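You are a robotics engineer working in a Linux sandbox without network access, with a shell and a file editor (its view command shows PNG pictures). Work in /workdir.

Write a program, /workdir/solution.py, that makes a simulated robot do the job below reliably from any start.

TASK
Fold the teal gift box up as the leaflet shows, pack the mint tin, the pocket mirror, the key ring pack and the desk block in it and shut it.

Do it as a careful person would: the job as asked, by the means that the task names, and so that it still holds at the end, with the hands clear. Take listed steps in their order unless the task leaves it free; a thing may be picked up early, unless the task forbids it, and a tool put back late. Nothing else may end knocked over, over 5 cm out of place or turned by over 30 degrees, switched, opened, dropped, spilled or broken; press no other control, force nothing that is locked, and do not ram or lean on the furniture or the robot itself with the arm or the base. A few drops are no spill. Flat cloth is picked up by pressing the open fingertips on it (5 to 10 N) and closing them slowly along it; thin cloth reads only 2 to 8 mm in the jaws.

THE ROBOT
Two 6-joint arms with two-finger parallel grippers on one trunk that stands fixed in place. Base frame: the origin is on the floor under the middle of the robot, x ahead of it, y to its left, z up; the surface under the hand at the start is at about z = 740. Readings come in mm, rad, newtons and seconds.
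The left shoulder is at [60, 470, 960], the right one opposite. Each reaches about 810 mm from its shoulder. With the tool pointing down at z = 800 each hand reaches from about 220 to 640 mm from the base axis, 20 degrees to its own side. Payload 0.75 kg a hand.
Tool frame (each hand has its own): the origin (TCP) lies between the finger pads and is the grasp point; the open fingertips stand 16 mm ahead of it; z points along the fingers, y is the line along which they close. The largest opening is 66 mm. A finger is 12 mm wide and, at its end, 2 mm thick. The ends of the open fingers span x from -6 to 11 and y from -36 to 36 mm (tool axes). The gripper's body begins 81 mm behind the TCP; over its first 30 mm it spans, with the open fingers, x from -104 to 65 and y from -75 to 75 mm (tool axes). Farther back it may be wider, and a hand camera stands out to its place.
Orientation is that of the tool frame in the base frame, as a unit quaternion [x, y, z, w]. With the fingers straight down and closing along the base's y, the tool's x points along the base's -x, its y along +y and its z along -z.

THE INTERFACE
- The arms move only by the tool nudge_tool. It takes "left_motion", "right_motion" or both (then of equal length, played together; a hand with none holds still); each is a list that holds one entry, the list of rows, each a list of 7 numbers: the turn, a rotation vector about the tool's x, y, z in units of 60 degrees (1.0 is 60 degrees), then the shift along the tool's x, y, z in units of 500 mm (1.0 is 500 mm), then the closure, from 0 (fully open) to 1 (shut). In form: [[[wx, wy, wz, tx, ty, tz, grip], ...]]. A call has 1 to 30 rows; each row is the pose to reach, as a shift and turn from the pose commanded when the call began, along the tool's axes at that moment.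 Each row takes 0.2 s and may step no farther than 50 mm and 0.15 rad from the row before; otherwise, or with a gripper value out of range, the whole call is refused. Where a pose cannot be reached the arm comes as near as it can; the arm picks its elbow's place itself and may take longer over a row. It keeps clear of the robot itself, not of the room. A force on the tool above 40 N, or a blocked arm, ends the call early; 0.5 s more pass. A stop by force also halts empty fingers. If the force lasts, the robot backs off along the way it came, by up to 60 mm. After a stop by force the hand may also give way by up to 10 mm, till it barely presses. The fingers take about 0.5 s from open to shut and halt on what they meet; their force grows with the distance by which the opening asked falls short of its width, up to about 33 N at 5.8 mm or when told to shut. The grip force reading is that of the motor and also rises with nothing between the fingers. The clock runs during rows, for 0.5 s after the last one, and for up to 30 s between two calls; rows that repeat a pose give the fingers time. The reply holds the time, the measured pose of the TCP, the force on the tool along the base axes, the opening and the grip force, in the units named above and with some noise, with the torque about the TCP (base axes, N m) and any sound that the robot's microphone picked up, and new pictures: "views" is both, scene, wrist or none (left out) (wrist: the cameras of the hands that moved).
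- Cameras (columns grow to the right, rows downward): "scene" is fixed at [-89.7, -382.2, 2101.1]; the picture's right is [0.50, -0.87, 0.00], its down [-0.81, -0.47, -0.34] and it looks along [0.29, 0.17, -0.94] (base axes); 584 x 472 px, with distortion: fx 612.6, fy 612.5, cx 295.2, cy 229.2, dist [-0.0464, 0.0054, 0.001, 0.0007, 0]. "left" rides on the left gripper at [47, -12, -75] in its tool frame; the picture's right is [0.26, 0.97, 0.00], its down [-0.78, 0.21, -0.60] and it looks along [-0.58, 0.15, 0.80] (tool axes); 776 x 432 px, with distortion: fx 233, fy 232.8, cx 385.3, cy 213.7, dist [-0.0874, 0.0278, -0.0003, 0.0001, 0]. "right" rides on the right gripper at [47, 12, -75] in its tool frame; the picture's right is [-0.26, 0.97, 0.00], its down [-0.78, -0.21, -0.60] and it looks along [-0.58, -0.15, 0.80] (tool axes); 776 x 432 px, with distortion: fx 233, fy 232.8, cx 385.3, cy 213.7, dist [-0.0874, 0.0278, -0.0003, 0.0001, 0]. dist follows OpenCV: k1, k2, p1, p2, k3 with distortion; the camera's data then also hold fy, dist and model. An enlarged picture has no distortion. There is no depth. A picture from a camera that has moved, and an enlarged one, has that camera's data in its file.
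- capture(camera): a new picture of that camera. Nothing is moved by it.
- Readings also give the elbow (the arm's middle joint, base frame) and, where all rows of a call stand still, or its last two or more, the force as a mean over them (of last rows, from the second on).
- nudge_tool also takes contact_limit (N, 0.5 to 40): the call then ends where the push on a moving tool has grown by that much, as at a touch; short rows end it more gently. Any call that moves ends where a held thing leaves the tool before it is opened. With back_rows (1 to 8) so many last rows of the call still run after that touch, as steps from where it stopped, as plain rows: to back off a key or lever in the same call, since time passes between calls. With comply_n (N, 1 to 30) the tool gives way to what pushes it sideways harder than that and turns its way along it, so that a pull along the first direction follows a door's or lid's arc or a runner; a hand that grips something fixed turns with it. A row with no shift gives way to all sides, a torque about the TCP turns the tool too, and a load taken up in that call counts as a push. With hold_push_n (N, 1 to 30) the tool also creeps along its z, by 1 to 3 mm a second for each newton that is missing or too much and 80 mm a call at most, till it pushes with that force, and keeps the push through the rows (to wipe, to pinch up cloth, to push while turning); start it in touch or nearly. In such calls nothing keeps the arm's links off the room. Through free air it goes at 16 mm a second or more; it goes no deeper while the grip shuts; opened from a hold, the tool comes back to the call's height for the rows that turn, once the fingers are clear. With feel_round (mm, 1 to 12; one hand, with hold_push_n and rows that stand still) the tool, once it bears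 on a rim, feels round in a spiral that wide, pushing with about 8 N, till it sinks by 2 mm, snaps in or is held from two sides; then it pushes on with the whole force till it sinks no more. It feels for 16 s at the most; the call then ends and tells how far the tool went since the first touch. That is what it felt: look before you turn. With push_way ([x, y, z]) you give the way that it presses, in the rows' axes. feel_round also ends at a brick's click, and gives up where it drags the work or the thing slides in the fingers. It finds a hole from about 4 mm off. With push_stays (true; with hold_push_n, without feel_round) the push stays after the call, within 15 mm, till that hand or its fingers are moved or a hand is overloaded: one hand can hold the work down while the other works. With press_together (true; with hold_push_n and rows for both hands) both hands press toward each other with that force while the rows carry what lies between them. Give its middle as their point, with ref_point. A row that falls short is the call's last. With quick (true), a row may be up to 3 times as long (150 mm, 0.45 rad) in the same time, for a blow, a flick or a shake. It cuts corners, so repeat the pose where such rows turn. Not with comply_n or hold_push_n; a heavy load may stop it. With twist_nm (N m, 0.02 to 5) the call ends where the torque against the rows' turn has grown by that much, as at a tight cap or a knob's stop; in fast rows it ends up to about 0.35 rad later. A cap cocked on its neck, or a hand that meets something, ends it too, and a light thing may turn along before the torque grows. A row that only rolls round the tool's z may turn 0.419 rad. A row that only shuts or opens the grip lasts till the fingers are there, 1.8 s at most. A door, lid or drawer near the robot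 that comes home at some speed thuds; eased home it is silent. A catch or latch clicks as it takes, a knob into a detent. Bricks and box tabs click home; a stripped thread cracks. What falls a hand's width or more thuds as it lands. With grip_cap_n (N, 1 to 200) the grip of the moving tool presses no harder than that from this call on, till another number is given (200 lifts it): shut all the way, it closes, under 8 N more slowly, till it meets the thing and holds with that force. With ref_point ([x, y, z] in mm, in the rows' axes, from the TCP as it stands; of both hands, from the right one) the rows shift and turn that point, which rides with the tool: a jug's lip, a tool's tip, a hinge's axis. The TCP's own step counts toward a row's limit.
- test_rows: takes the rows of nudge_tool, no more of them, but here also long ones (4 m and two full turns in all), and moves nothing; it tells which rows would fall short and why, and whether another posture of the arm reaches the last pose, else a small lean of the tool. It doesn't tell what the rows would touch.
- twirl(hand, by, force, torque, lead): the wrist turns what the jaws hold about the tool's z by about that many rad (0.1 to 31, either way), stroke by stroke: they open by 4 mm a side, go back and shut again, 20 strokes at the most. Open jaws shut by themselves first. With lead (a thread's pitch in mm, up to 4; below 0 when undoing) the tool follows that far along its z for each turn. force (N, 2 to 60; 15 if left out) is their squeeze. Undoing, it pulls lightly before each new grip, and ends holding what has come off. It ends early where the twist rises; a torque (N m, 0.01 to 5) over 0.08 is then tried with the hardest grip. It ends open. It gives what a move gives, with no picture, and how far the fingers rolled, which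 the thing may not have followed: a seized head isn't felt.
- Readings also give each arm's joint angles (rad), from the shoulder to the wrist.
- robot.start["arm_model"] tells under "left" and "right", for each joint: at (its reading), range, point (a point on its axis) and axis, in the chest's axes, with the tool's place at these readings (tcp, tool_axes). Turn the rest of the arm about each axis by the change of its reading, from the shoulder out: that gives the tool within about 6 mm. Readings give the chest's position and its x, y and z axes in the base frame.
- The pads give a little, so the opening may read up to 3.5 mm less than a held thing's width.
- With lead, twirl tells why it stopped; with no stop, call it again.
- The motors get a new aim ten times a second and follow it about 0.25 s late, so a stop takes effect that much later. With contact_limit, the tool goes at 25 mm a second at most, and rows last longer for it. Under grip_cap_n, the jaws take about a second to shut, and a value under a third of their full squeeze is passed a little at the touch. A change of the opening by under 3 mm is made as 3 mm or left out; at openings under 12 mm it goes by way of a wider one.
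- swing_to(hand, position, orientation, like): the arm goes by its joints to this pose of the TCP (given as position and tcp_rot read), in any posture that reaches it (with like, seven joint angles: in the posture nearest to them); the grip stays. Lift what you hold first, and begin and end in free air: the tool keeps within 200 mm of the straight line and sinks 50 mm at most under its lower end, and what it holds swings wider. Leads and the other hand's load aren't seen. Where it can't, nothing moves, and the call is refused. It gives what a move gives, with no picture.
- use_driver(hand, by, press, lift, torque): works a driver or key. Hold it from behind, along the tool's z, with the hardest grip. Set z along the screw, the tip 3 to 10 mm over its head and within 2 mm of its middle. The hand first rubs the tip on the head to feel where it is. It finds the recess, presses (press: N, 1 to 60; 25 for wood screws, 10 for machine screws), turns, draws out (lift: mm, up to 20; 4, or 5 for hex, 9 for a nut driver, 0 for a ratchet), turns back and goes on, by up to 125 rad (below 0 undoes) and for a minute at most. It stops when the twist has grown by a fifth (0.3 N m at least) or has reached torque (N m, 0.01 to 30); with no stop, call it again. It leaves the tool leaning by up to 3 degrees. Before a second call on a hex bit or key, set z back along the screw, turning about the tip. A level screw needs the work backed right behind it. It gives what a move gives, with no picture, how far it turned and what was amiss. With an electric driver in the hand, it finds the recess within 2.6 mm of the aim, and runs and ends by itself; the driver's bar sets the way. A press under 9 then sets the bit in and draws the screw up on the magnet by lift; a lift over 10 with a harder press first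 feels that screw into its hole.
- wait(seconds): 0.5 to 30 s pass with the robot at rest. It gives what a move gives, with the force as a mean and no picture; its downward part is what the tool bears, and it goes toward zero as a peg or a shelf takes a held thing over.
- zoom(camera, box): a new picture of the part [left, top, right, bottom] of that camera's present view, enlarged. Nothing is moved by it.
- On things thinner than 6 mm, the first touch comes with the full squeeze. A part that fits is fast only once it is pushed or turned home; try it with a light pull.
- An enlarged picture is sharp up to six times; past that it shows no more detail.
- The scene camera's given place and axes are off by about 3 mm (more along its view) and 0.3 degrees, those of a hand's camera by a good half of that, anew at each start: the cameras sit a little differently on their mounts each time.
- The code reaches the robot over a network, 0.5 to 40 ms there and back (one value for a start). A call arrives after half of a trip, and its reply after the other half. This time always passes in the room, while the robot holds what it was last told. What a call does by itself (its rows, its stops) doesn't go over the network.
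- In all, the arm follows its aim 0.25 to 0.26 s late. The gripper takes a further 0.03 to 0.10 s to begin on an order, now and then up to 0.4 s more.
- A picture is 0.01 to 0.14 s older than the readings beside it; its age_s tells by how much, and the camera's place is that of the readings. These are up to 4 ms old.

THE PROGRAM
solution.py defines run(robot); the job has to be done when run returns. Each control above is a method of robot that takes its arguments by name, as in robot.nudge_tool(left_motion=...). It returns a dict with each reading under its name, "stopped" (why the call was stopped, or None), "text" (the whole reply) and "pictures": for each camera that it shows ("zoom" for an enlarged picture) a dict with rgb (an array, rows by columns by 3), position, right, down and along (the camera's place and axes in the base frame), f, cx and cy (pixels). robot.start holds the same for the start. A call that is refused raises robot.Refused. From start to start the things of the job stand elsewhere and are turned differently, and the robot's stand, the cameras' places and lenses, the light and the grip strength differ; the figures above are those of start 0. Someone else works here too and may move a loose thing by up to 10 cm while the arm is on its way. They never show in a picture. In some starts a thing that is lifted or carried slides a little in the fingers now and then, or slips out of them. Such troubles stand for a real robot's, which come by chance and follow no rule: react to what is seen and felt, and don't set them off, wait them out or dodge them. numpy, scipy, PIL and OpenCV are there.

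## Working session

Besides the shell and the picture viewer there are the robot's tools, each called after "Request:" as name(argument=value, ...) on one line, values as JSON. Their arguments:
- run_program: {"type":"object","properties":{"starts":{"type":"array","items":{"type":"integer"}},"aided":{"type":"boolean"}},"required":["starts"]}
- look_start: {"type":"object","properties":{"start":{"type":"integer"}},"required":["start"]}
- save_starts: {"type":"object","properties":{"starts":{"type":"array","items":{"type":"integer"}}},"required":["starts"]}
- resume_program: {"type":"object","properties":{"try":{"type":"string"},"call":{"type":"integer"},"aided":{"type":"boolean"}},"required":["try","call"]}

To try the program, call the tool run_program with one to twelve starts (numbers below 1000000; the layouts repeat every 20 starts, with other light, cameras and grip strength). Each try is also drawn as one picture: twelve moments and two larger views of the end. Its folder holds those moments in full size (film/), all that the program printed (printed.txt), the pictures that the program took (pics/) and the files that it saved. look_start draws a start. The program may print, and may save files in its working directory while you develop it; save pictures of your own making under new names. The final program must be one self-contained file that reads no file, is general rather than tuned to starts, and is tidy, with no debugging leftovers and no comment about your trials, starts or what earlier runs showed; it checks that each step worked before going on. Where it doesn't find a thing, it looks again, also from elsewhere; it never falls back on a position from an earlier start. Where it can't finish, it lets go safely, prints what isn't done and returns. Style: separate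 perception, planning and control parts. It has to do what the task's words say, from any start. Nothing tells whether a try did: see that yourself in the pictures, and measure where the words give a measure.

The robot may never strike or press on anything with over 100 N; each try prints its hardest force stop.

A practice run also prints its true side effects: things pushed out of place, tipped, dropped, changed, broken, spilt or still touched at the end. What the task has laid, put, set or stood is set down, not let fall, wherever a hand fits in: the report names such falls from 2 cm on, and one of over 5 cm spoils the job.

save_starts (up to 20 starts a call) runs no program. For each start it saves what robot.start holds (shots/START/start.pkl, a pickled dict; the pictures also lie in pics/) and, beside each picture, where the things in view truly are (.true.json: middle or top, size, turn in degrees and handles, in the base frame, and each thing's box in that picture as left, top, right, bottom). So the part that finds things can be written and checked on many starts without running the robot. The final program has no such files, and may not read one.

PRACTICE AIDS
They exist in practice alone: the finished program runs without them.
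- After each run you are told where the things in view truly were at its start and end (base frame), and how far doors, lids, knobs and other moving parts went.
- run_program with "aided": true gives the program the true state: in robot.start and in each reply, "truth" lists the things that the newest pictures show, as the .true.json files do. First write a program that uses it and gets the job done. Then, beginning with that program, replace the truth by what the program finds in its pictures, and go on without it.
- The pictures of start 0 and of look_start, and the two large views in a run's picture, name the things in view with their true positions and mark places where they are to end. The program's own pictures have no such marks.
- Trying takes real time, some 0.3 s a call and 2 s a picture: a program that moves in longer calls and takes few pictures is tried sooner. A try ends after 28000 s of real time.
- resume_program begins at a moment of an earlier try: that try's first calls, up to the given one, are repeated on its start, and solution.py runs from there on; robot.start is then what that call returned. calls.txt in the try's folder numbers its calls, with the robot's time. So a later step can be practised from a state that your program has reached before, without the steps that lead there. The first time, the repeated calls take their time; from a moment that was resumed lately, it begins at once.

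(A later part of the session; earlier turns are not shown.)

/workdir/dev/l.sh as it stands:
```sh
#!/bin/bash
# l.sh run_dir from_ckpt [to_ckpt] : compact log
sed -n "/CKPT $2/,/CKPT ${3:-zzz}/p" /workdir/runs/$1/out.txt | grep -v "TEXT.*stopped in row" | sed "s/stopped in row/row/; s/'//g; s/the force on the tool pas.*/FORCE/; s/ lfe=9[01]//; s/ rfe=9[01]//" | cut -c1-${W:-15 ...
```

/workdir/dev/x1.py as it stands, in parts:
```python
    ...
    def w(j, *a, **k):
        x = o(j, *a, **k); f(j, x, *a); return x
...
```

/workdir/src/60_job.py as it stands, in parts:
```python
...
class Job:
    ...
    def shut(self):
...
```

```bash
cd /workdir && cat > dev/p1.py <<'E'
import sys,re,glob
# compact view of each pry / pinch in a run
for d in sys.argv[1:]:
    looks={}
    for l in open(f'runs/{d}/out.txt'):
        m=re.match(r't\d+ c(\d+) . \[(.*?)\].*\] (.*)$',l)
        if m: looks[int(m[1])]=(m[2],m[3])
    print('==',d); cur=[]
    ev=[(int(l.split()[0][1:]),l) for l in open(f'runs/{d}/trace.txt')]+[(c,None) for c in looks]
    for c,l in sorted(ev,key=lambda e:e[0]):
        if l is None:
            if cur: print('  ',' '.join(cur),'=>',' '.join(re.sub(r'\(.*?\)','',w) if 0 else w for w in looks[c][1].split() if not w.startswith(('lfe','rbe','lbe','rfe'))),); cur=[]
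            continue
        m=re.match(r'c\d+ fold_flap/(pry|pinch_and_roll|fold_over) r e\[(\S+) (\S+) (\S+)\] F\[\S+ \S+ (\S+)\] w(\S+) s(\S+)',l)
        if m:
            if not cur: cur=['c%d %s'%(c,m[1][:4])]
            if abs(float(m[5]))>4 or float(m[7])>3: cur.append('%.0f/%s/%s'%(float(m[6]),m[7],m[5]))
E
python3 dev/p1.py 064_start{0,4,6,7,10,13,17} | grep -v "fold " | cut -c1-100 | awk '/==/{n=0} {print}' | head -150
```

```text
== 064_start0
   c53 pry 55/9/28 54/15/26 54/16/28 38/0/15 => ls=10(7!)
   c66 pry 54/8/32 47/13/19 46/20/15 => ls=25
   c77 pinc 3/10/17 2/33/4 => ls=79
   c112 pry 52/8/26 52/14/25 38/0/21 => rs=2
   c123 pry 53/8/27 52/15/25 48/17/26 46/20/25 => rs=24
   c139 pinc 4/3/18 10/33/12 => rs=79
   c275 pry 59/9/30 59/15/26 58/16/27 42/0/15 => wt=-2(1!) iw=3(-0!)
   c288 pry 58/8/29 42/0/21 => wt=-3(0!) iw=4(-0!)
   c297 pry 60/8/30 58/14/25 42/0/15 => wt=-3(0!) iw=3(-0!)
   c307 pry 58/10/30 45/0/26 => wt=-4(1!) iw=4(-1!)
   c316 pry 60/9/33 43/0/20 => wt=-2(0!) iw=3(-0!)
   c325 pry 60/8/30 58/12/26 42/0/15 => wt=-3(0!) iw=4(-0!)
   c335 pry 59/9/30 42/0/22 => wt=-3(0!) iw=4(-0!)
   c344 pry 61/10/30 54/10/19 42/0/12 => wt=-3(0!) iw=4(-0!)
   c354 pry 60/9/29 58/14/28 43/0/15 => iw=4(-0!)
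   c370 pry 60/8/30 59/14/30 42/0/19 => wt=-3(1!) iw=4(-0!)
   c380 pry 60/10/30 59/14/28 44/0/20 => wt=-3(1!) iw=4(-0!)
   c390 pry 60/8/30 59/15/27 44/0/18 => wt=-3(0!) iw=4(-0!)
   c400 pry 59/9/29 58/14/28 43/0/16 => wt=-4(0!) iw=5(-0!)
== 064_start4
   c53 pry 57/9/26 56/15/24 55/16/24 38/0/18 => ls=8
   c66 pry 54/8/25 53/14/24 44/12/18 => ls=31
   c77 pinc 2/32/17 13/31/11 => ls=73
   c131 pry 51/8/22 51/15/21 47/18/22 39/0/16 => rs=9
   c144 pry 51/9/24 47/14/22 44/15/24 => rs=32
   c155 pinc 2/31/18 12/31/10 => rs=72
   c301 pry 58/7/29 58/14/26 57/16/26 45/3/14 => wt=1 iw=22
   c315 pinc 26/31/24 2/31/20 => wt=15(-0!) iw=56(72!)
   c402 pry 49/9/28 49/14/20 48/17/22 33/0/10 => llw=9
   c415 pry 46/8/22 40/14/17 36/15/18 => llw=31
   c426 pinc 3/6/14 13/31/18 => llw=68
   c461 pry 43/8/24 43/16/23 39/18/25 31/0/14 => rlw=13
   c474 pry 44/8/20 39/14/22 38/18/22 => rlw=35
   c485 pinc 3/5/13 12/32/10 => rlw=68
   c495 pinc 2/31/15 12/31/10 => rlw=69
   c518 pry 48/8/24 48/15/23 39/16/22 31/0/13 => lf=17
   c531 pry 46/9/25 37/15/21 34/12/22 => lf=39
   c542 pinc 2/32/18 13/31/10 => lf=70
== 064_start6
   c62 pry 55/8/28 54/15/26 54/17/27 38/0/16 => ls=11
   c75 pry 54/8/28 53/15/25 45/17/19 => ls=30
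   c86 pinc 2/28/14 14/28/11 => ls=73
   c115 pry 54/8/25 53/15/26 53/16/26 58/0/6 => rs=6
   c131 pry 55/7/23 54/16/22 47/16/23 45/17/23 => rs=30
   c145 pinc => rs=30
   c156 pinc 2/28/16 12/28/11 => rs=30(71!)
   c323 pry 59/8/31 59/15/26 58/16/26 45/4/13 => wt=2 iw=20(23!)
   c337 pry 54/8/32 44/8/23 41/5/14 => wt=4(0!) iw=36(40!)
   c348 pinc 6/28/15 2/28/4 => wt=22(17!) iw=45(50!)
   c435 pry 47/8/32 46/15/26 46/16/23 31/0/8 => llw=9
   c448 pry 46/8/30 44/16/26 38/16/16 => llw=30
   c459 pinc 3/10/17 15/28/13 => llw=67
   c469 pinc 2/28/14 13/28/10 => llw=69
   c498 pry 47/8/24 46/16/24 46/16/27 38/16/24 => rlw=24
   c513 pinc 29/28/27 2/28/18 2/28/6 => rlw=80
   c540 pry 46/8/22 42/13/18 40/14/20 39/16/17 => lf=26
   c555 pinc 31/28/24 2/28/4 => wt=88(83!)
   c573 pinc 2/28/21 12/29/12 => lf=71
== 064_start7
   c53 pry 56/10/30 55/16/27 55/14/29 37/0/12 => ls=6
   c66 pry 56/10/28 54/14/27 46/14/24 => ls=29
   c83 pinc 3/11/21 3/21/4 => ls=76
   c112 pry 52/10/28 51/16/25 38/0/20 => rs=2
   c123 pry 53/10/26 53/16/25 52/15/26 46/12/25 => rs=25
   c137 pinc 4/4/20 3/21/2 => rs=77
   c247 pry 58/10/27 58/16/26 57/15/26 41/0/14 => wt=-1 iw=4
   c260 pry 60/10/27 58/14/27 45/4/14 => wt=1 iw=23
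   c271 pinc 6/21/17 2/21/5 => wt=13(10!) iw=55(58!)
   c355 pry 50/10/28 49/16/26 31/0/28 => llw=3
   c366 pry 48/10/28 47/16/24 47/15/26 31/0/12 => llw=9
   c379 pry 48/10/29 39/15/18 38/12/18 => llw=32
   c390 pinc 2/21/17 3/21/4 => llw=77
   c419 pry 44/10/21 43/17/22 31/0/16 => rlw=-0
   c430 pry 44/10/21 44/16/22 39/13/20 31/0/9 => rlw=4
   c443 pry 43/10/20 39/14/16 38/10/18 => rlw=28
   c454 pinc 2/21/20 3/21/1 => rlw=77
   c483 pry 45/10/27 45/16/22 32/0/20 => lf=3
   c494 pry 45/10/27 44/16/22 38/14/23 37/10/20 => lf=28
   c508 pinc 32/18/18 3/20/11 => lf=83
== 064_start10
   c62 pry 56/8/28 55/15/25 55/16/26 40/0/20 => ls=12(8!)
   c81 pry 55/8/30 54/14/26 => ls=11
   c94 pry 54/8/28 46/15/20 43/24/20 => ls=31
   c105 pinc 2/33/17 2/33/6 => ls=79
   c135 pry 54/8/24 53/15/26 49/12/26 46/20/25 => rs=23
   c149 pinc 2/33/17 2/33/0 => rs=79
   c260 pry 61/9/25 60/14/25 59/16/24 45/5/16 => iw=21
   c276 pry 54/9/31 44/12/22 41/4/15 => iw=38
   c287 pinc 6/33/16 2/33/6 => wt=1(12!) iw=40(56!)
   c381 pry 49/10/30 48/15/27 47/16/24 32/0/12 => llw=11
   c394 pry 48/10/27 39/16/23 38/17/17 => llw=25(30!)
   c405 pinc 3/9/14 2/34/2 => llw=79
   c434 pry 46/8/21 45/15/23 42/12/23 31/0/14 => rlw=5
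   c447 pry 43/9/19 39/15/20 38/16/21 => rlw=27(30!)
   c458 pinc 2/33/16 2/33/1 => rlw=79
   c487 pry 46/8/30 46/15/25 39/16/22 32/0/12 => lf=15
   c500 pry 45/8/28 37/15/21 34/12/19 => lf=41
   c511 pinc 2/24/16 3/11/3 => lf=79
== 064_start13
   c62 pry 55/9/29 55/15/29 54/16/28 36/0/14 => ls=13(9!)
   c76 pry 55/8/32 53/13/27 46/19/20 => ls=28
   c87 pinc 3/10/18 2/26/2 2/25/2 => ls=77
   c129 pry 54/9/22 54/15/22 39/0/19 => rs=-1(3!)
   c140 pry 54/10/27 53/14/26 53/15/27 37/0/18 => rs=-0(8!)
   c153 pry 53/9/25 47/15/24 46/15/25 => rs=27(30!)
   c164 pinc 2/26/18 2/26/3 => rs=79
   c280 pry 61/9/25 61/14/24 60/15/24 45/0/16 => wt=-5(0!) iw=6(1!)
   c293 pry 59/9/30 51/15/21 46/5/16 => iw=20(22!)
   c304 pry 54/7/30 42/1/20 41/0/14 => iw=21(37!)
   c321 pinc 6/26/16 2/26/4 => wt=6(14!) iw=61(53!)
   c476 pry 50/8/30 50/14/26 32/0/30 => llw=11(0!)
   c487 pry 52/9/25 52/14/28 51/14/28 30/0/12 => llw=17(12!)
   c501 pry 49/8/28 39/14/15 37/15/20 => llw=31(34!)
   c512 pinc 2/26/16 3/27/2 => llw=78
   c541 pry 44/10/23 44/15/23 32/0/15 => rlw=-2(0!)
   c552 pry 43/9/24 42/15/20 32/0/12 => rlw=-3(1!)
   c563 pry 42/10/25 42/15/23 42/14/26 30/0/15 => rlw=3(8!)
   c576 pry 43/9/25 39/25/23 37/13/25 => rlw=29(32!)
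   c587 pinc 4/3/13 5/26/8 => rlw=76
   c616 pry 46/8/32 45/14/20 39/18/20 38/15/17 => lf=8(25!)
   c630 pry 44/8/32 34/7/20 32/4/14 => lf=39(45!)
   c641 pinc 2/26/17 2/26/3 => 
== 064_start17
   c53 pry 56/9/28 55/15/26 55/16/28 38/0/15 => ls=12(8!)
   c66 pry 55/9/28 47/15/18 46/19/18 => ls=27
   c77 pinc 2/33/16 2/33/5 => ls=79
   c106 pry 52/8/25 52/15/25 48/14/22 46/20/24 => rs=22
   c120 pinc 14/30/20 => rs=27
   c131 pinc 2/33/21 2/33/2 => rs=27(78!)
   c254 pry 57/9/26 56/15/23 56/17/22 44/9/16 => wt=2 iw=21
   c268 pinc 24/33/26 2/33/25 => wt=7(-0!) iw=65(72!)
   c355 pry 48/8/28 48/15/27 47/15/26 32/0/13 => llw=11(8!)
   c368 pry 50/8/29 48/15/28 38/17/16 => llw=26(30!)
   c379 pinc 3/6/15 3/32/3 => llw=77
   c408 pry 44/10/26 44/15/23 43/16/24 38/18/25 => rlw=19(24!)
   c422 pry 39/9/23 34/15/25 32/10/17 => rlw=40(43!)
   c433 pinc 2/15/22 2/33/3 => rlw=77
   c462 pry 46/8/29 45/15/23 39/16/19 38/16/18 => lf=26
   c476 pinc 28/33/26 2/32/13 => lf=84
```

```bash
cd /workdir && for s in 4 6 7 10 13 17; do echo "== $s"; grep -v "packed?\|sweep\| raise " runs/064_start$s/out.txt | sed -n '/CKPT crease_lid/,$p' | grep -v "CKPT\|TEXT.*stopped in row" | sed 's/ e\[[^]]*\]//; s/ lfe=[^ ]*//; s/ wt=[^ ]*//; s/ iw=[^ ]*//; s/^t[0-9]* //; s/ z-*[0-9.]* / /' | awk '/ near /{printf "%s ", $3" "$4; next} {print}' | cut -c1-130 | awk 'NR<=9 || !/ l \[/ || /bw=[789]/'; done
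```

```text
== 4
c566 r [402 -139 180] [79, 445] 
c573 l [329 -126 190] [246, 389] 
c579 r [330 -124 190] [90, 343] rbe=75
c586 r [330 -124 190] [93, 327] rbe=102
c589 r [331 -126 190] [51, 353] lbe=72
c596 r [331 -125 190] [50, 357] lbe=97
c599 r [334 -123 190] [69, 365] 
c622 l [332 -127 191] [186, 382] bw=44 l=40(36!)
c625 l [331 -127 191] [188, 386] bw=44 l=40(36!)
  c631 survey pock 0.58 [-4 -2 10] desk 0.41 [-2 -2 4] mint 0.56 [0 2 2] key  0.60 [0 0 -2]
c725 l [329 -128 191] [162, 200] bw=93(89!) l=87(92!) lf=79(88!)
DONE
end wall 4257
== 6
c591 r [408 -134 180] [77, 381]
c598 l [329 -124 190] [250, 315]
c604 r [331 -125 190] [99, 273] rbe=73
c611 r [330 -125 190] [113, 276] rbe=99
c614 r [329 -124 190] [59, 287] lbe=70
c621 r [329 -123 190] [65, 304] lbe=96
c624 r [330 -122 190] [85, 350]
c647 l [330 -124 190] [186, 293] bw=36 l=19(14!)
c650 l [329 -124 190] [182, 299] bw=37 l=19(14!)
  c656 survey pock 0.51 [-7 5 13] desk 0.43 [0 4 2] mint 0.61 [-2 5 0] key  0.58 [-4 5 1]
c751 l [329 -125 190] [150, 185] bw=92 l=87(92!) lf=78(88!)
DONE
end wall 4193
== 7
c517 r [416 -144 180] [44, 410] 
c524 l [328 -126 191] [235, 372] rbe=68(74!)
c530 r [330 -123 190] [146, 343] rbe=76
c537 r [330 -123 191] [129, 344] rbe=99
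c540 r [328 -125 190] [72, 361] lbe=71
c547 r [327 -125 191] [70, 332] lbe=93
c550 r [330 -123 191] [70, 354] 
c573 l [329 -127 191] [188, 385] bw=44 l=33
c576 l [329 -127 191] [183, 394] bw=44 l=34
  c582 survey pock 0.57 [-3 -3 -6] desk 0.46 [-3 -6 -2] mint 0.51 [-3 -5 1] key  0.49 [-4 -6 2]
c676 l [328 -128 190] [142, 222] bw=90 l=88 lf=82(89!)
DONE
end wall 3794
== 10
c520 r [412 -135 180] [77, 242]
c527 l [329 -121 190] [238, 294]
c533 r [329 -121 190] [121, 256] rbe=75
c540 r [330 -121 190] [131, 312] rbe=99
c543 r [330 -120 190] [67, 307] lbe=71
c550 r [330 -120 190] [63, 315] lbe=97
c553 r [331 -120 190] [56, 364]
c576 l [331 -122 190] [216, 364] bw=40 l=22
c579 l [331 -122 191] [209, 373] bw=40 l=22(19!)
  c585 survey pock 0.44 [-3 -2 -7] desk 0.43 [1 -1 -3] mint 0.60 [1 -2 0] key  0.55 [1 -2 -4]
c679 l [329 -125 191] [144, 137] bw=89 l=89(94!) lf=79(86!)
DONE
end wall 3902
== 13
c656 r [404 -139 180] [46, 329] 
c663 l [326 -120 190] [244, 338] 
c669 r [327 -119 190] [118, 286] rbe=77
c676 r [327 -119 190] [133, 283] rbe=101(98!)
c679 r [326 -120 190] [78, 276] lbe=73
c686 r [325 -120 190] [70, 282] lbe=97
c689 r [326 -118 190] [84, 261] 
c712 l [325 -121 190] [191, 354] bw=38 l=23(20!)
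c715 l [326 -121 190] [178, 366] bw=39 l=22(20!)
  c721 survey pock 0.52 [0 -8 10] desk 0.41 [6 -6 4] mint 0.61 [8 -4 2] key  0.56 [6 -6 -2]
pock 0.66   STOP c726 ['pack', 'transfer'] the pocket mirror is not in the fingers
  c746 survey pock 0.54 [3 -7 9] desk 0.42 [7 -5 -1] mint 0.53 [8 -5 2] key  0.51 [6 -7 -2]
c840 l [325 -122 190] [163, 288] bw=90 l=89(93!) lf=78(87!)
DONE
end wall 4666
== 17
c485 r [421 -143 179] [44, 263] 
c492 l [330 -123 190] [244, 280] 
c498 r [331 -122 190] [82, 244] rbe=72(75!)
c505 r [331 -122 190] [92, 256] rbe=97
c508 r [330 -123 190] [58, 257] lbe=72
c515 r [330 -122 190] [53, 261] lbe=98
c518 r [330 -123 190] [28, 303] 
c541 l [330 -123 191] [188, 332] bw=40 l=12
c544 l [330 -123 191] [193, 341] bw=40 l=12
  c550 survey pock 0.48 [-2 6 -3] desk 0.40 [1 -1 1] mint 0.55 [0 -1 -1] key  0.57 [-1 -1 0]
c646 l [330 -123 191] [153, 178] bw=89 l=90
DONE
end wall 3673
```

```bash
cd /workdir && for s in 4 7 13 17; do echo "== $s"; grep "sweep" runs/064_start$s/out.txt | tail -8 | cut -c1-110; done; W=130 dev/l.sh 064_start6 fold_far fold_near; W=130 dev/l.sh 064_start17 fold_far fold_near;  awk '{c=substr($1,2)+0; if (c>365 && c<416) print}' runs/064_start13/trace.txt | grep -v "travel\|withdraw" | cut -c1-150
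```

```text
== 4
   c705 sweep bw=91 l=73 lf=80 [335 -127 741 192] l e[-1 -1 1] F1 r e[-1 -2 -4] F1
   c707 sweep bw=89 l=74 lf=102 [335 -127 741 192] l e[0 1 -2] F2 r e[-1 -2 -4] F2
   c709 sweep bw=91 l=82 lf=95 [335 -127 741 192] l e[-0 1 -2] F2 r e[-1 -2 -3] F2
   c711 sweep bw=91 l=82 lf=95 [335 -127 741 192] l e[1 1 -2] F2 r e[-1 -2 -3] F2
   c713 sweep bw=91 l=88 lf=92 [335 -127 741 192] l e[1 1 -2] F1 r e[-1 -2 -3] F2
   c715 sweep bw=89 l=92 lf=88 [334 -127 741 192] l e[1 1 -2] F0 r e[-2 -3 -7] F11
   c718 sweep bw=89 l=92 lf=88 [334 -128 741 192] l e[1 0 -2] F1 r e[-2 0 -0] F-2
   c721 sweep bw=89 l=92 lf=88 [334 -128 741 192] l e[-0 2 -2] F-2 r e[-1 0 -2] F-0
== 7
   c656 sweep bw=91 l=71 lf=82 [334 -121 741 191] l e[-2 0 -2] F1 r e[-1 1 -3] F1
   c658 sweep bw=91 l=72 lf=105 [334 -121 741 191] l e[2 2 -2] F1 r e[-1 1 -3] F1
   c660 sweep bw=90 l=82 lf=97 [334 -121 741 191] l e[-0 1 -2] F1 r e[-0 -0 -3] F2
   c662 sweep bw=90 l=83 lf=93 [334 -121 741 191] l e[1 1 -1] F2 r e[-0 -0 -4] F2
   c664 sweep bw=90 l=89 lf=91 [334 -121 741 191] l e[1 1 -1] F2 r e[-0 -1 -3] F2
   c666 sweep bw=89 l=93 lf=88 [333 -121 741 191] l e[1 0 -1] F1 r e[-3 -3 -9] F13
   c669 sweep bw=88 l=90 lf=89 [333 -122 741 191] l e[2 -0 -1] F1 r e[-2 2 -1] F-3
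   c672 sweep bw=87 l=90 lf=89 [333 -122 741 191] l e[1 1 -0] F-3 r e[-0 1 -1] F0
== 13
   c820 sweep bw=91 l=72 lf=78 [324 -117 741 191] l e[-1 -1 -2] F0 r e[-2 -2 -3] F2
   c822 sweep bw=91 l=72 lf=103 [324 -117 741 191] l e[-1 2 -2] F1 r e[-2 -1 -2] F2
   c824 sweep bw=91 l=81 lf=99 [324 -117 741 191] l e[0 0 -3] F1 r e[-1 -1 -1] F3
   c826 sweep bw=91 l=81 lf=95 [324 -117 741 191] l e[-0 1 -2] F1 r e[-1 -1 -2] F2
   c828 sweep bw=91 l=87 lf=93 [324 -117 741 191] l e[-0 1 -2] F2 r e[-1 -2 -2] F2
   c830 sweep bw=90 l=93 lf=88 [324 -117 741 191] l e[-0 -0 -2] F2 r e[-2 -4 -7] F13
   c833 sweep bw=88 l=93 lf=87 [323 -117 741 191] l e[0 -1 -1] F2 r e[-2 0 1] F-2
   c836 sweep bw=88 l=93 lf=87 [323 -118 741 191] l e[-0 -2 0] F-3 r e[-1 -0 -1] F-0
== 17
   c626 sweep bw=91 l=73 lf=82 [329 -119 741 191] l e[-1 2 -0] F1 r e[-2 -1 -4] F2
   c628 sweep bw=90 l=74 lf=108 [329 -119 741 191] l e[-0 2 -0] F1 r e[-2 -0 -4] F1
   c630 sweep bw=90 l=82 lf=102 [329 -119 741 191] l e[-1 2 -1] F2 r e[-2 -0 -3] F3
   c632 sweep bw=91 l=82 lf=95 [329 -120 741 191] l e[1 2 -0] F2 r e[-2 -0 -3] F1
   c634 sweep bw=91 l=88 lf=92 [330 -120 741 191] l e[1 2 -0] F2 r e[-2 -1 -4] F3
   c636 sweep bw=91 l=91 lf=89 [330 -120 741 191] l e[1 1 -0] F3 r e[-2 -2 -6] F15
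   c639 sweep bw=89 l=92 lf=88 [329 -121 741 191] l e[1 0 -0] F1 r e[-2 1 -1] F-3
   c642 sweep bw=87 l=92 lf=88 [329 -121 741 191] l e[-1 0 1] F-3 r e[-0 -1 -2] F1
CKPT fold_far_side call 102 t 199 wall 534 cpu 21
t200 c105 r [339 -235 175] e[5.7 4.6 0.9] z0.2 [137, 370] 
t211 c111 r [388 -237 174] e[5.1 3.9 0.8] z-1.1 [157, 509] 
  STOP c120 [fold_flap, pry, dev_move] row 7 (right hand): FORCE
t237 c127 r [390 -237 174] e[5.2 3.6 0.5] z-0.8 [157, 460] rs=6 rfe=1 rbe=-1
t271 c141 r [396 -239 173] e[5.2 3.9 0.7] z-1.1 [132, 423] rs=30
  STOP c145 [fold_flap, pinch_and_roll, dev_move] row 3 (right hand): FORCE
t282 c152 r [404 -240 171] e[5.0 3.9 0.6] z-1.4 [116, 428] rs=30
t309 c162 r [407 -238 171] e[5.8 5.8 0.7] z-0.5 [96, 401] rs=30(71!)
t320 c168 r [389 -237 174] e[5.2 4.1 0.6] z-0.7 [125, 357] rs=71 rfe=1
t347 c178 r [414 -243 170] e[6.1 4.1 0.6] z-0.6 [129, 438] rs=74 rfe=1
t351 c181 r [414 -241 171] e[6.3 5.7 0.8] z-0.3 [139, 499] 
t361 c187 r [390 -236 174] e[5.6 3.4 0.7] z-0.4 [118, 423] rs=74 rfe=1
t389 c197 r [418 -246 169] e[6.1 4.2 0.7] z-0.5 [113, 417] rs=74 rfe=1
t393 c200 r [418 -244 169] e[6.2 6.0 0.8] z-0.3 [138, 504] 
t403 c206 r [390 -239 174] e[5.7 4.1 0.7] z-0.6 [133, 413] rs=74
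t431 c216 r [398 -238 174] e[5.8 3.8 0.7] z-1.0 [183, 438] rs=93 rfe=-39 rbe=-39
CKPT fold_near_side call 216 t 431 wall 1112 cpu 33
CKPT fold_far_side call 93 t 176 wall 487 cpu 17
t178 c96 r [332 -243 180] e[-1.4 0.5 -0.1] z0.1 [69, 457] 
t189 c102 r [386 -239 174] e[-2.2 0.3 -0.4] z-2.0 [128, 468] 
t223 c116 r [391 -239 173] e[-1.9 0.4 -0.1] z-1.6 [104, 457] rs=22 rfe=1
  STOP c120 [fold_flap, pinch_and_roll, dev_move] row 8 (right hand): FORCE
t235 c127 r [410 -232 172] e[-1.6 0.3 -0.4] z-1.6 [92, 449] rs=27
t263 c137 r [411 -233 172] e[-1.8 -0.4 -0.3] z0.3 [55, 442] rs=27(78!)
t274 c143 r [389 -236 174] e[0.7 0.5 0.2] z-0.8 [89, 431] rs=76(78!) rfe=1 rbe=2
t301 c153 r [392 -236 174] e[-1.5 0.3 -0.3] z-1.1 [126, 461] rs=90 rfe=-31 rbe=-32
CKPT fold_near_side call 153 t 301 wall 797 cpu 23
c366 double_front/get_under_front l e[0.8 -0.5 0.0] F[-2 3 2] w65.9 s0
c367 get_under_front/trim l e[0.7 -0.5 0.9] F[2 -4 -3] w65.9 s0
c368 double_front/work_front l e[-0.7 1.1 0.2] F[-2 12 0] w57.3 s7 r e[-1.1 -0.2 0.3] F[-3 -8 23] w0.0 s6
c370 double_front/trim l e[-5.9 -13.6 10.6] F[-0 -0 -1] w56.2 s0
c371 double_front/work_front l e[-4.0 -24.4 33.3] F[-2 3 6] w21.4 s8 r e[0.2 -1.0 0.6] F[-0 -0 2] w0.0 s6
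c372 double_front/work_front l e[-3.0 -17.7 38.6] F[-4 7 18] w0.0 s21 r e[2.0 -3.8 0.4] F[4 4 4] w0.0 s6
c374 lock_front/double_front l e[-2.9 -18.1 38.7] F[-4 6 18] w0.0 s20
c375 lock_front/double_front r e[7.2 -2.7 11.3] F[-1 0 -2] w0.0 s6
c379 double_front/press_tabs r e[15.0 -2.3 22.4] F[1 1 1] w0.0 s6
c380 press_tabs/trim r e[5.9 -1.1 9.9] F[1 1 2] w0.0 s6
c381 double_front/press_tabs r e[3.9 -2.7 7.6] F[1 -2 16] w0.0 s6
c382 double_front/press_tabs r e[4.0 -2.2 8.8] F[4 -2 31] w0.0 s6
c383 press_tabs/slide_down l e[-1.8 -20.6 42.2] F[-4 5 30] w0.0 s20
c384 press_tabs/slide_down l e[0.0 0.0 0.0] F[-1 1 4] w0.0 s0
c398 bring_to/carry r e[-3.0 -0.1 0.5] F[1 -0 5] w2.0 s26
c399 bring_to/carry r e[-1.2 -1.7 2.5] F[-4 -4 0] w2.0 s26
c400 bring_to/carry r e[-2.5 -0.5 1.3] F[-0 -0 -3] w33.9 s0
c404 hold_down/touch r e[-1.3 -1.2 1.6] F[-3 -3 20] w0.0 s6
c405 get_under_front/hold_down r e[-1.2 -1.2 0.3] F[-0 2 20] w0.0 s6
c409 double_front/get_under_front l e[0.4 -0.4 0.4] F[-2 3 3] w65.5 s0
c410 get_under_front/trim l e[0.3 -0.6 0.3] F[-2 4 2] w65.5 s0
c411 double_front/work_front l e[0.4 2.3 0.3] F[-1 9 -4] w56.9 s4 r e[-1.1 -1.3 0.3] F[-4 -9 22] w0.0 s6
c412 double_front/trim l e[0.0 0.0 0.0] F[1 1 0] w56.2 s0
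```

```bash
cd /workdir && grep "TEXT \(368\|369\|370\|371\|411\|412\|413\) " runs/064_start13/out.txt | cut -c1-400; sed -n '368,371p;411,413p' runs/064_start13/calls.txt | cut -c1-300; grep -h "TEXT.*stopped in row" runs/064_start*/out.txt | sed 's/TEXT [0-9]*//; s/row [0-9]*/row N/; s/[0-9.]* N/X N/' | sort | uniq -c | sort -rn | head -8 | cut -c1-330; sed -n 330,470p src/40_planning.py | grep -v '^$'
```

```text
  TEXT 369 ['stopped in row 1 (left hand): the held thing left the tool; the commanded pose is now the measured one']
  TEXT 412 ['stopped in row 1 (right hand): the force on the tool passed its limit at 40 N (the readings are from after the stop); the commande']
368 739.8 s nudge_tool
369 741.0 s nudge_tool
370 741.8 s nudge_tool
371 747.7 s nudge_tool
411 816.1 s nudge_tool
412 817.1 s nudge_tool
413 818.8 s nudge_tool
     14    ['stopped in rowX N (right hand): the held thing left the tool; the commanded pose is now the measured one']
      7    ['stopped in rowX N (right hand): the force on the tool passed its limit at 40 N (the readings are from after the stop); the commande']
      4    ['stopped in rowX N (right hand): the force on the tool passed its limit at 44 N (the readings are from after the stop); the commande']
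      4    ['stopped in rowX N (right hand): the force on the tool passed its limit at 41 N (the readings are from after the stop); the commande']
      4    ['stopped in rowX N (left hand): the held thing left the tool; the commanded pose is now the measured one']
      2    ['stopped in rowX N (right hand): the force on the tool passed its limit at 46 N (the readings are from after the stop); the commande']
      2    ['stopped in rowX N (right hand): the force on the tool passed its limit at 40 N (the readings are from after the stop); the command']
      1    ['stopped in rowX N (right hand): the force on the tool passed its limit at 50 N (the readings are from after the stop); the commande']
                         self.LEAN, MAX_OPENING)
    def scoop(self):
        if self.rest >= 20:
            return [self.under(self.rest, rows=3)]
        return [self.step((68, 1), self.LEAN, MAX_OPENING, (0, -4), rows=2),
                self.step((50, 1), self.LEAN, MAX_OPENING, (-3, -2), rows=4),
                self.step((45, 6), self.LEAN, MAX_OPENING, (-3, 2), rows=3)]
    def raise_wall(self):
        angles = (20, 35, 50, 65, 77, 86)
        return [self.under(angle, rows=4) for angle in angles if angle > self.rest]
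    def lower_wall(self):
        self.rest = springback(86)
        return [self.under(angle, rows=2) for angle in (75, 60, 45)] + [self.entry(0), self.entry(70)]
    def bend_in(self):
        """The inner finger lays the inner wall level while the outer one slides down the front wall."""
        return [self.step((3, 38), 42, 60, (-4, 0), rows=3), self.step((3, 20), 42, 58, (-6, -5), rows=6),
                self.step((2, 20), 42, 57, (-9, 0), rows=2)]
    def roll_over(self):
        """Close on both walls equally far from their ridge, so that neither fingertip has to slide."""
        steps, outer = [], np.array([1.5, 20])
        for spread in (80, 68, 56, 44, 32, 20):
            top = np.interp(spread, [20, 90], [30, 12])
            hinge = np.array([-6.4 * sin(top), 51.6 + 6.4 * cos(top)])
            span = outer - hinge + [37 * sin(spread) + 1.4 * cos(spread), 37 * cos(spread) - 1.4 * sin(spread)]
            steps.append(self.step(outer, -heading(span), norm(span), (-9, 0), rows=4))
        return steps
    def squeeze(self, height, press=0.0):
        return [self.step((1.5, height), 0, 9.4, (0, -press), 0, rows=4)] * 2
    def leave(self, height):
        """Open so wide that the walls are free even if they spring apart."""
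        return [self.step((1.5, height), 0, 9.4, opening=0, rows=4),
                self.step((36, 24), 0, MAX_OPENING, rows=5), self.overhead()]
    def overhead(self):
        return self.step((36, 110), 0, MAX_OPENING)
    def backstop(self, distance=0.0, away=0.0, force=0.0):
        """The closed fingers stand before the finished wall, so that the box cannot slide."""
        outer = 4 + away + distance * sin(self.LEAN), 40 + distance * cos(self.LEAN)
        return self.step(outer, self.LEAN, 0, (-force, 0))
    def tucking(self, *places):
        return [self.step(place, 42, 0, rows=3) for place in places]
    def tuck(self):
        """The closed fingers reach over the wall and push the lid's flap in."""
        return self.tucking((14, 42), (11, 78), (-5, 78), (-15, 77), (-15, 77))
    def guide_down(self):
        return self.tucking((-12, 69), (-9.5, 63))
    def back_to_wall(self):
        return self.tucking((14, 70), (14, 42), (4, 40))
class LidLift:
    """Steps that take the lid by its flap and crease it and the back wall a little."""
    def __init__(self, box, sign):
        self.box = box
        self.flap = Carry(box, 'lid flap', box.frame, sign)
        self.held = inv(box.panel_frames()['lid flap']) @ self.flap.grasp
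    def at(self, total):
        frames = self.box.panel_frames(**{'back wall': 0.44 * total, 'lid': 0.56 * total})
        return Step(frames['lid flap'] @ self.held, rows=2)
    def up(self):
        return [self.at(total) for total in (3, 8, 15, 22, 30, 37, 44, 50, 56)
                if total > self.box.lid_angle]
    def down(self):
        steps = [self.at(total) for total in (48, 40, 32, 25)]
        return steps + [Step(steps[-1].tool, 40, rows=3), Step(self.flap.over(steps[-1].tool))]
class LidSweep:
    """Steps that push the lid up and over with one fingertip behind it.
    Each row of the course gives the lid's angle to the table, the back wall's
    share of it, the tip's distance from the lid's crease, the lean and the force.
    """
    def __init__(self, box, sign, course):
        self.box, self.sign, self.course = box, sign, np.transpose(course)
        self.back, self.first = box.direction(Y), box.lid_angle
    def at(self, total, off=0.0, force=None, rows=1):
        wall, along, lean, push = (np.interp(total, self.course[0], column) for column in self.course[1:])
        panel = PANELS['lid']
        frame = self.box.panel_frames(**{'back wall': wall, 'lid': total - wall})['lid']
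        edge = apply(frame, panel.crease + panel.width * Y - CARD / 2 * UP)
        slope = max(total, 111 - lean) if along > panel.width / 2 else total
        normal = cos(slope) * UP - sin(slope) * self.back
        down = -cos(slope) * self.back - sin(slope) * UP
        point = edge + (panel.width - along) * down - (off + 2) * normal
        point[2] = max(point[2], TABLE + 5)
        return fingertip(point, tool_axes(self.sign * self.back, self.back, lean), 0,
                         (push if force is None else force) * normal, rows=rows)
    def enter(self):
        return [self.at(self.first, 22, 0), self.at(self.first, 8, 0, rows=2)]
    def sweep(self, start, end, off=0.0, stride=4.0):
        count = max(math.ceil(abs(end - start) / stride), 1)
        return [self.at(total, off) for total in np.linspace(start, end, count + 1)[1:]]
def raising_sweep(box, sign):
    return LidSweep(box, sign, [(box.lid_angle, box.angles['back wall'], 160, 45, 0),
                                (40, 18, 160, 45, 0.4), (98, 54, 160, 33, 1.4)])
def shutting_sweep(box, sign):
    """The wings clear the ears only if the back wall leads, so the tip starts close to it."""
    wall, lid = box.angles['back wall'], box.angles['lid']
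    course = [(153, 91, 46, 34, 6), (163, 91, 115, 26, 3), (180, 91, 115, 20, 3)]
    if box.lid_angle < 145:
        upright = np.clip(98 + lid, box.lid_angle + 2, 149)
        course = [(box.lid_angle, wall, 28, 52, 1), (upright, 90, 34, 46, 5)] + course
    return LidSweep(box, sign, course)
class BackWallPush:
    """Steps that slide the closed fingers in under the raised lid and push the back wall up.
    The gripper's body lifts the lid out of the way until the fingertip meets the wall.
    """
    LEAN, RADIUS = 50.0, 41.0
    def __init__(self, box, sign):
        self.origin, self.back = box.crease('back wall')
        self.rotation = tool_axes(sign * self.back, self.back, self.LEAN)
```

```bash
cd /workdir && cat dev/ed.py; sed -n 470,570p src/40_planning.py | grep -v '^$'; grep -n "def calibration_poses" -A16 src/*.py | cut -d- -f3- | head -0
```

```text
def sub(path, *pairs):
    s = open('/workdir/' + path).read()
    for a, b in zip(pairs[::2], pairs[1::2]):
        assert s.count(a) == 1, (s.count(a), a)
        s = s.replace(a, b)
    open('/workdir/' + path, 'w').write(s)
def between(path, start, end, new):
    s = open('/workdir/' + path).read()
    assert s.count(start) == 1, (s.count(start), start)
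    i = s.index(start); j = s.index(end, i + 1) if end else len(s)
    open('/workdir/' + path, 'w').write(s[:i] + new + s[j:])
    def step(self, out, up, push=(0, 0, 0), rows=1):
        return fingertip(self.origin + out * self.back + up * UP, self.rotation, 0, push, rows=rows)
    def under(self, angle, force, rows):
        normal = cos(angle) * UP - sin(angle) * self.back
        return self.step(self.RADIUS * cos(angle) + 3 * sin(angle), self.RADIUS * sin(angle) - 3 * cos(angle),
                         force * normal, rows)
    def entry(self, height):
        return self.step(225, height)
    def push(self):
        return [self.entry(15), self.step(120, 14, rows=5), self.step(60, 12, -2 * self.back, rows=6)] + [
            self.under(angle, 0.06 * angle, 3) for angle in (20, 35, 50, 65, 78, 90)]
    def ease_off(self):
        return [self.under(angle, 0, 2) for angle in (75, 55, 35)]
def away_from_lid(box, tool):
    """A pose straight behind the given one that is clear of the lid."""
    crease, back = box.crease('back wall')
    return shifted(tool, 8 * UP + max(235 - (tool[:3, 3] - crease) @ back, 0) * back)
class Transfer:
    """Steps that take an item across its narrow way and set it down in its slot in the box.
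    The hand leans toward the box's front for the reach, with its camera on the low side.
    """
    HOVER = 78.0
    def __init__(self, box, name, sight, spin, lean):
        self.item, self.lean = ITEMS[name], lean
        self.source = pose([sight.x, sight.y, ITEM_BOTTOM], turn(UP, sight.yaw + spin))
        self.slot = pose(box.point(*self.item.slot), box.frame[:3, :3] @ turn(UP, 180))
    def step(self, frame, height=0.0, opening=None, rows=1, short=0.0):
        across, along = frame[:3, 0], frame[:3, 1]
        point = frame[:3, 3] + (short - 7 * sin(self.lean)) * along + (3 + 7 * sin(self.lean) + height) * UP
        return fingertip(point, tool_axes(across, along, self.lean), opening, rows=rows)
    def hover(self):
        return self.step(self.source, self.HOVER, MAX_OPENING)
    def descend(self):
        return [self.step(self.source, 26, rows=2), self.step(self.source, 26)]
    def take(self):
        return [self.step(self.source, rows=4), self.step(self.source), self.step(self.source, 0, 0),
                self.step(self.source, rows=6)]
    def lift(self):
        return [self.step(self.source, 68, rows=5)]
    def before_slot(self):
        """Over the front of the box, where the hand is well clear of the lid."""
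        return self.step(self.slot, 72, rows=3, short=self.item.slot[1] + 47)
    def lower(self):
        return [self.step(self.slot, 50, rows=2), self.step(self.slot, 24, rows=2), self.step(self.slot, 24)]
    def set_down(self):
        return [self.step(self.slot, 5, rows=2), self.step(self.slot, -1, rows=3)]
    def leave(self):
        opening = min(self.item.width + 9, MAX_OPENING)
        return [self.step(self.slot, 0, opening), self.step(self.slot, rows=3),
                self.step(self.slot, 40, rows=3), self.before_slot()]
def calibration_poses(side, box):
    """Poses from which a hand's camera sees the flat blank in different ways."""
    sign = 1 if side == 'right' else -1
    middle = min(box.frame[1, 3], -60) if side == 'right' else max(box.frame[1, 3] + 110, -20)
    return [pose([x, middle - sign * aside, TABLE + height],
                 tool_axes(turn(UP, sign * yaw) @ Y, turn(UP, sign * toward) @ -X, lean))
            for x, aside, height, lean, toward, yaw in (
                (330, 0, 150, 0, 0, 0), (300, 120, 130, 0, 0, 60), (400, 40, 120, 30, 90, 90),
                (320, 110, 220, 15, 180, 20), (390, -10, 100, 25, 60, 10), (300, 0, 110, 25, 90, 50))]
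def survey_poses(wide):
    """Poses from which the left camera looks over the table's left half."""
    places = [(330, 150, 0), (440, 160, 0), (400, 210, -70)]
    if wide:
        places += [(470, 280, 0), (360, 290, 0), (340, 20, 0), (450, 60, 0)]
    return [pose([x, y, TABLE + 190], tool_axes(turn(UP, yaw) @ Y)) for x, y, yaw in places]
def overlooking_pose(box):
    """The pose from which the left camera sees into the box over its front wall."""
    front = box.direction(-Y)
    return fingertip(box.point(0, -55, 165), tool_axes(np.cross(front, UP), front, 14)).tool
```

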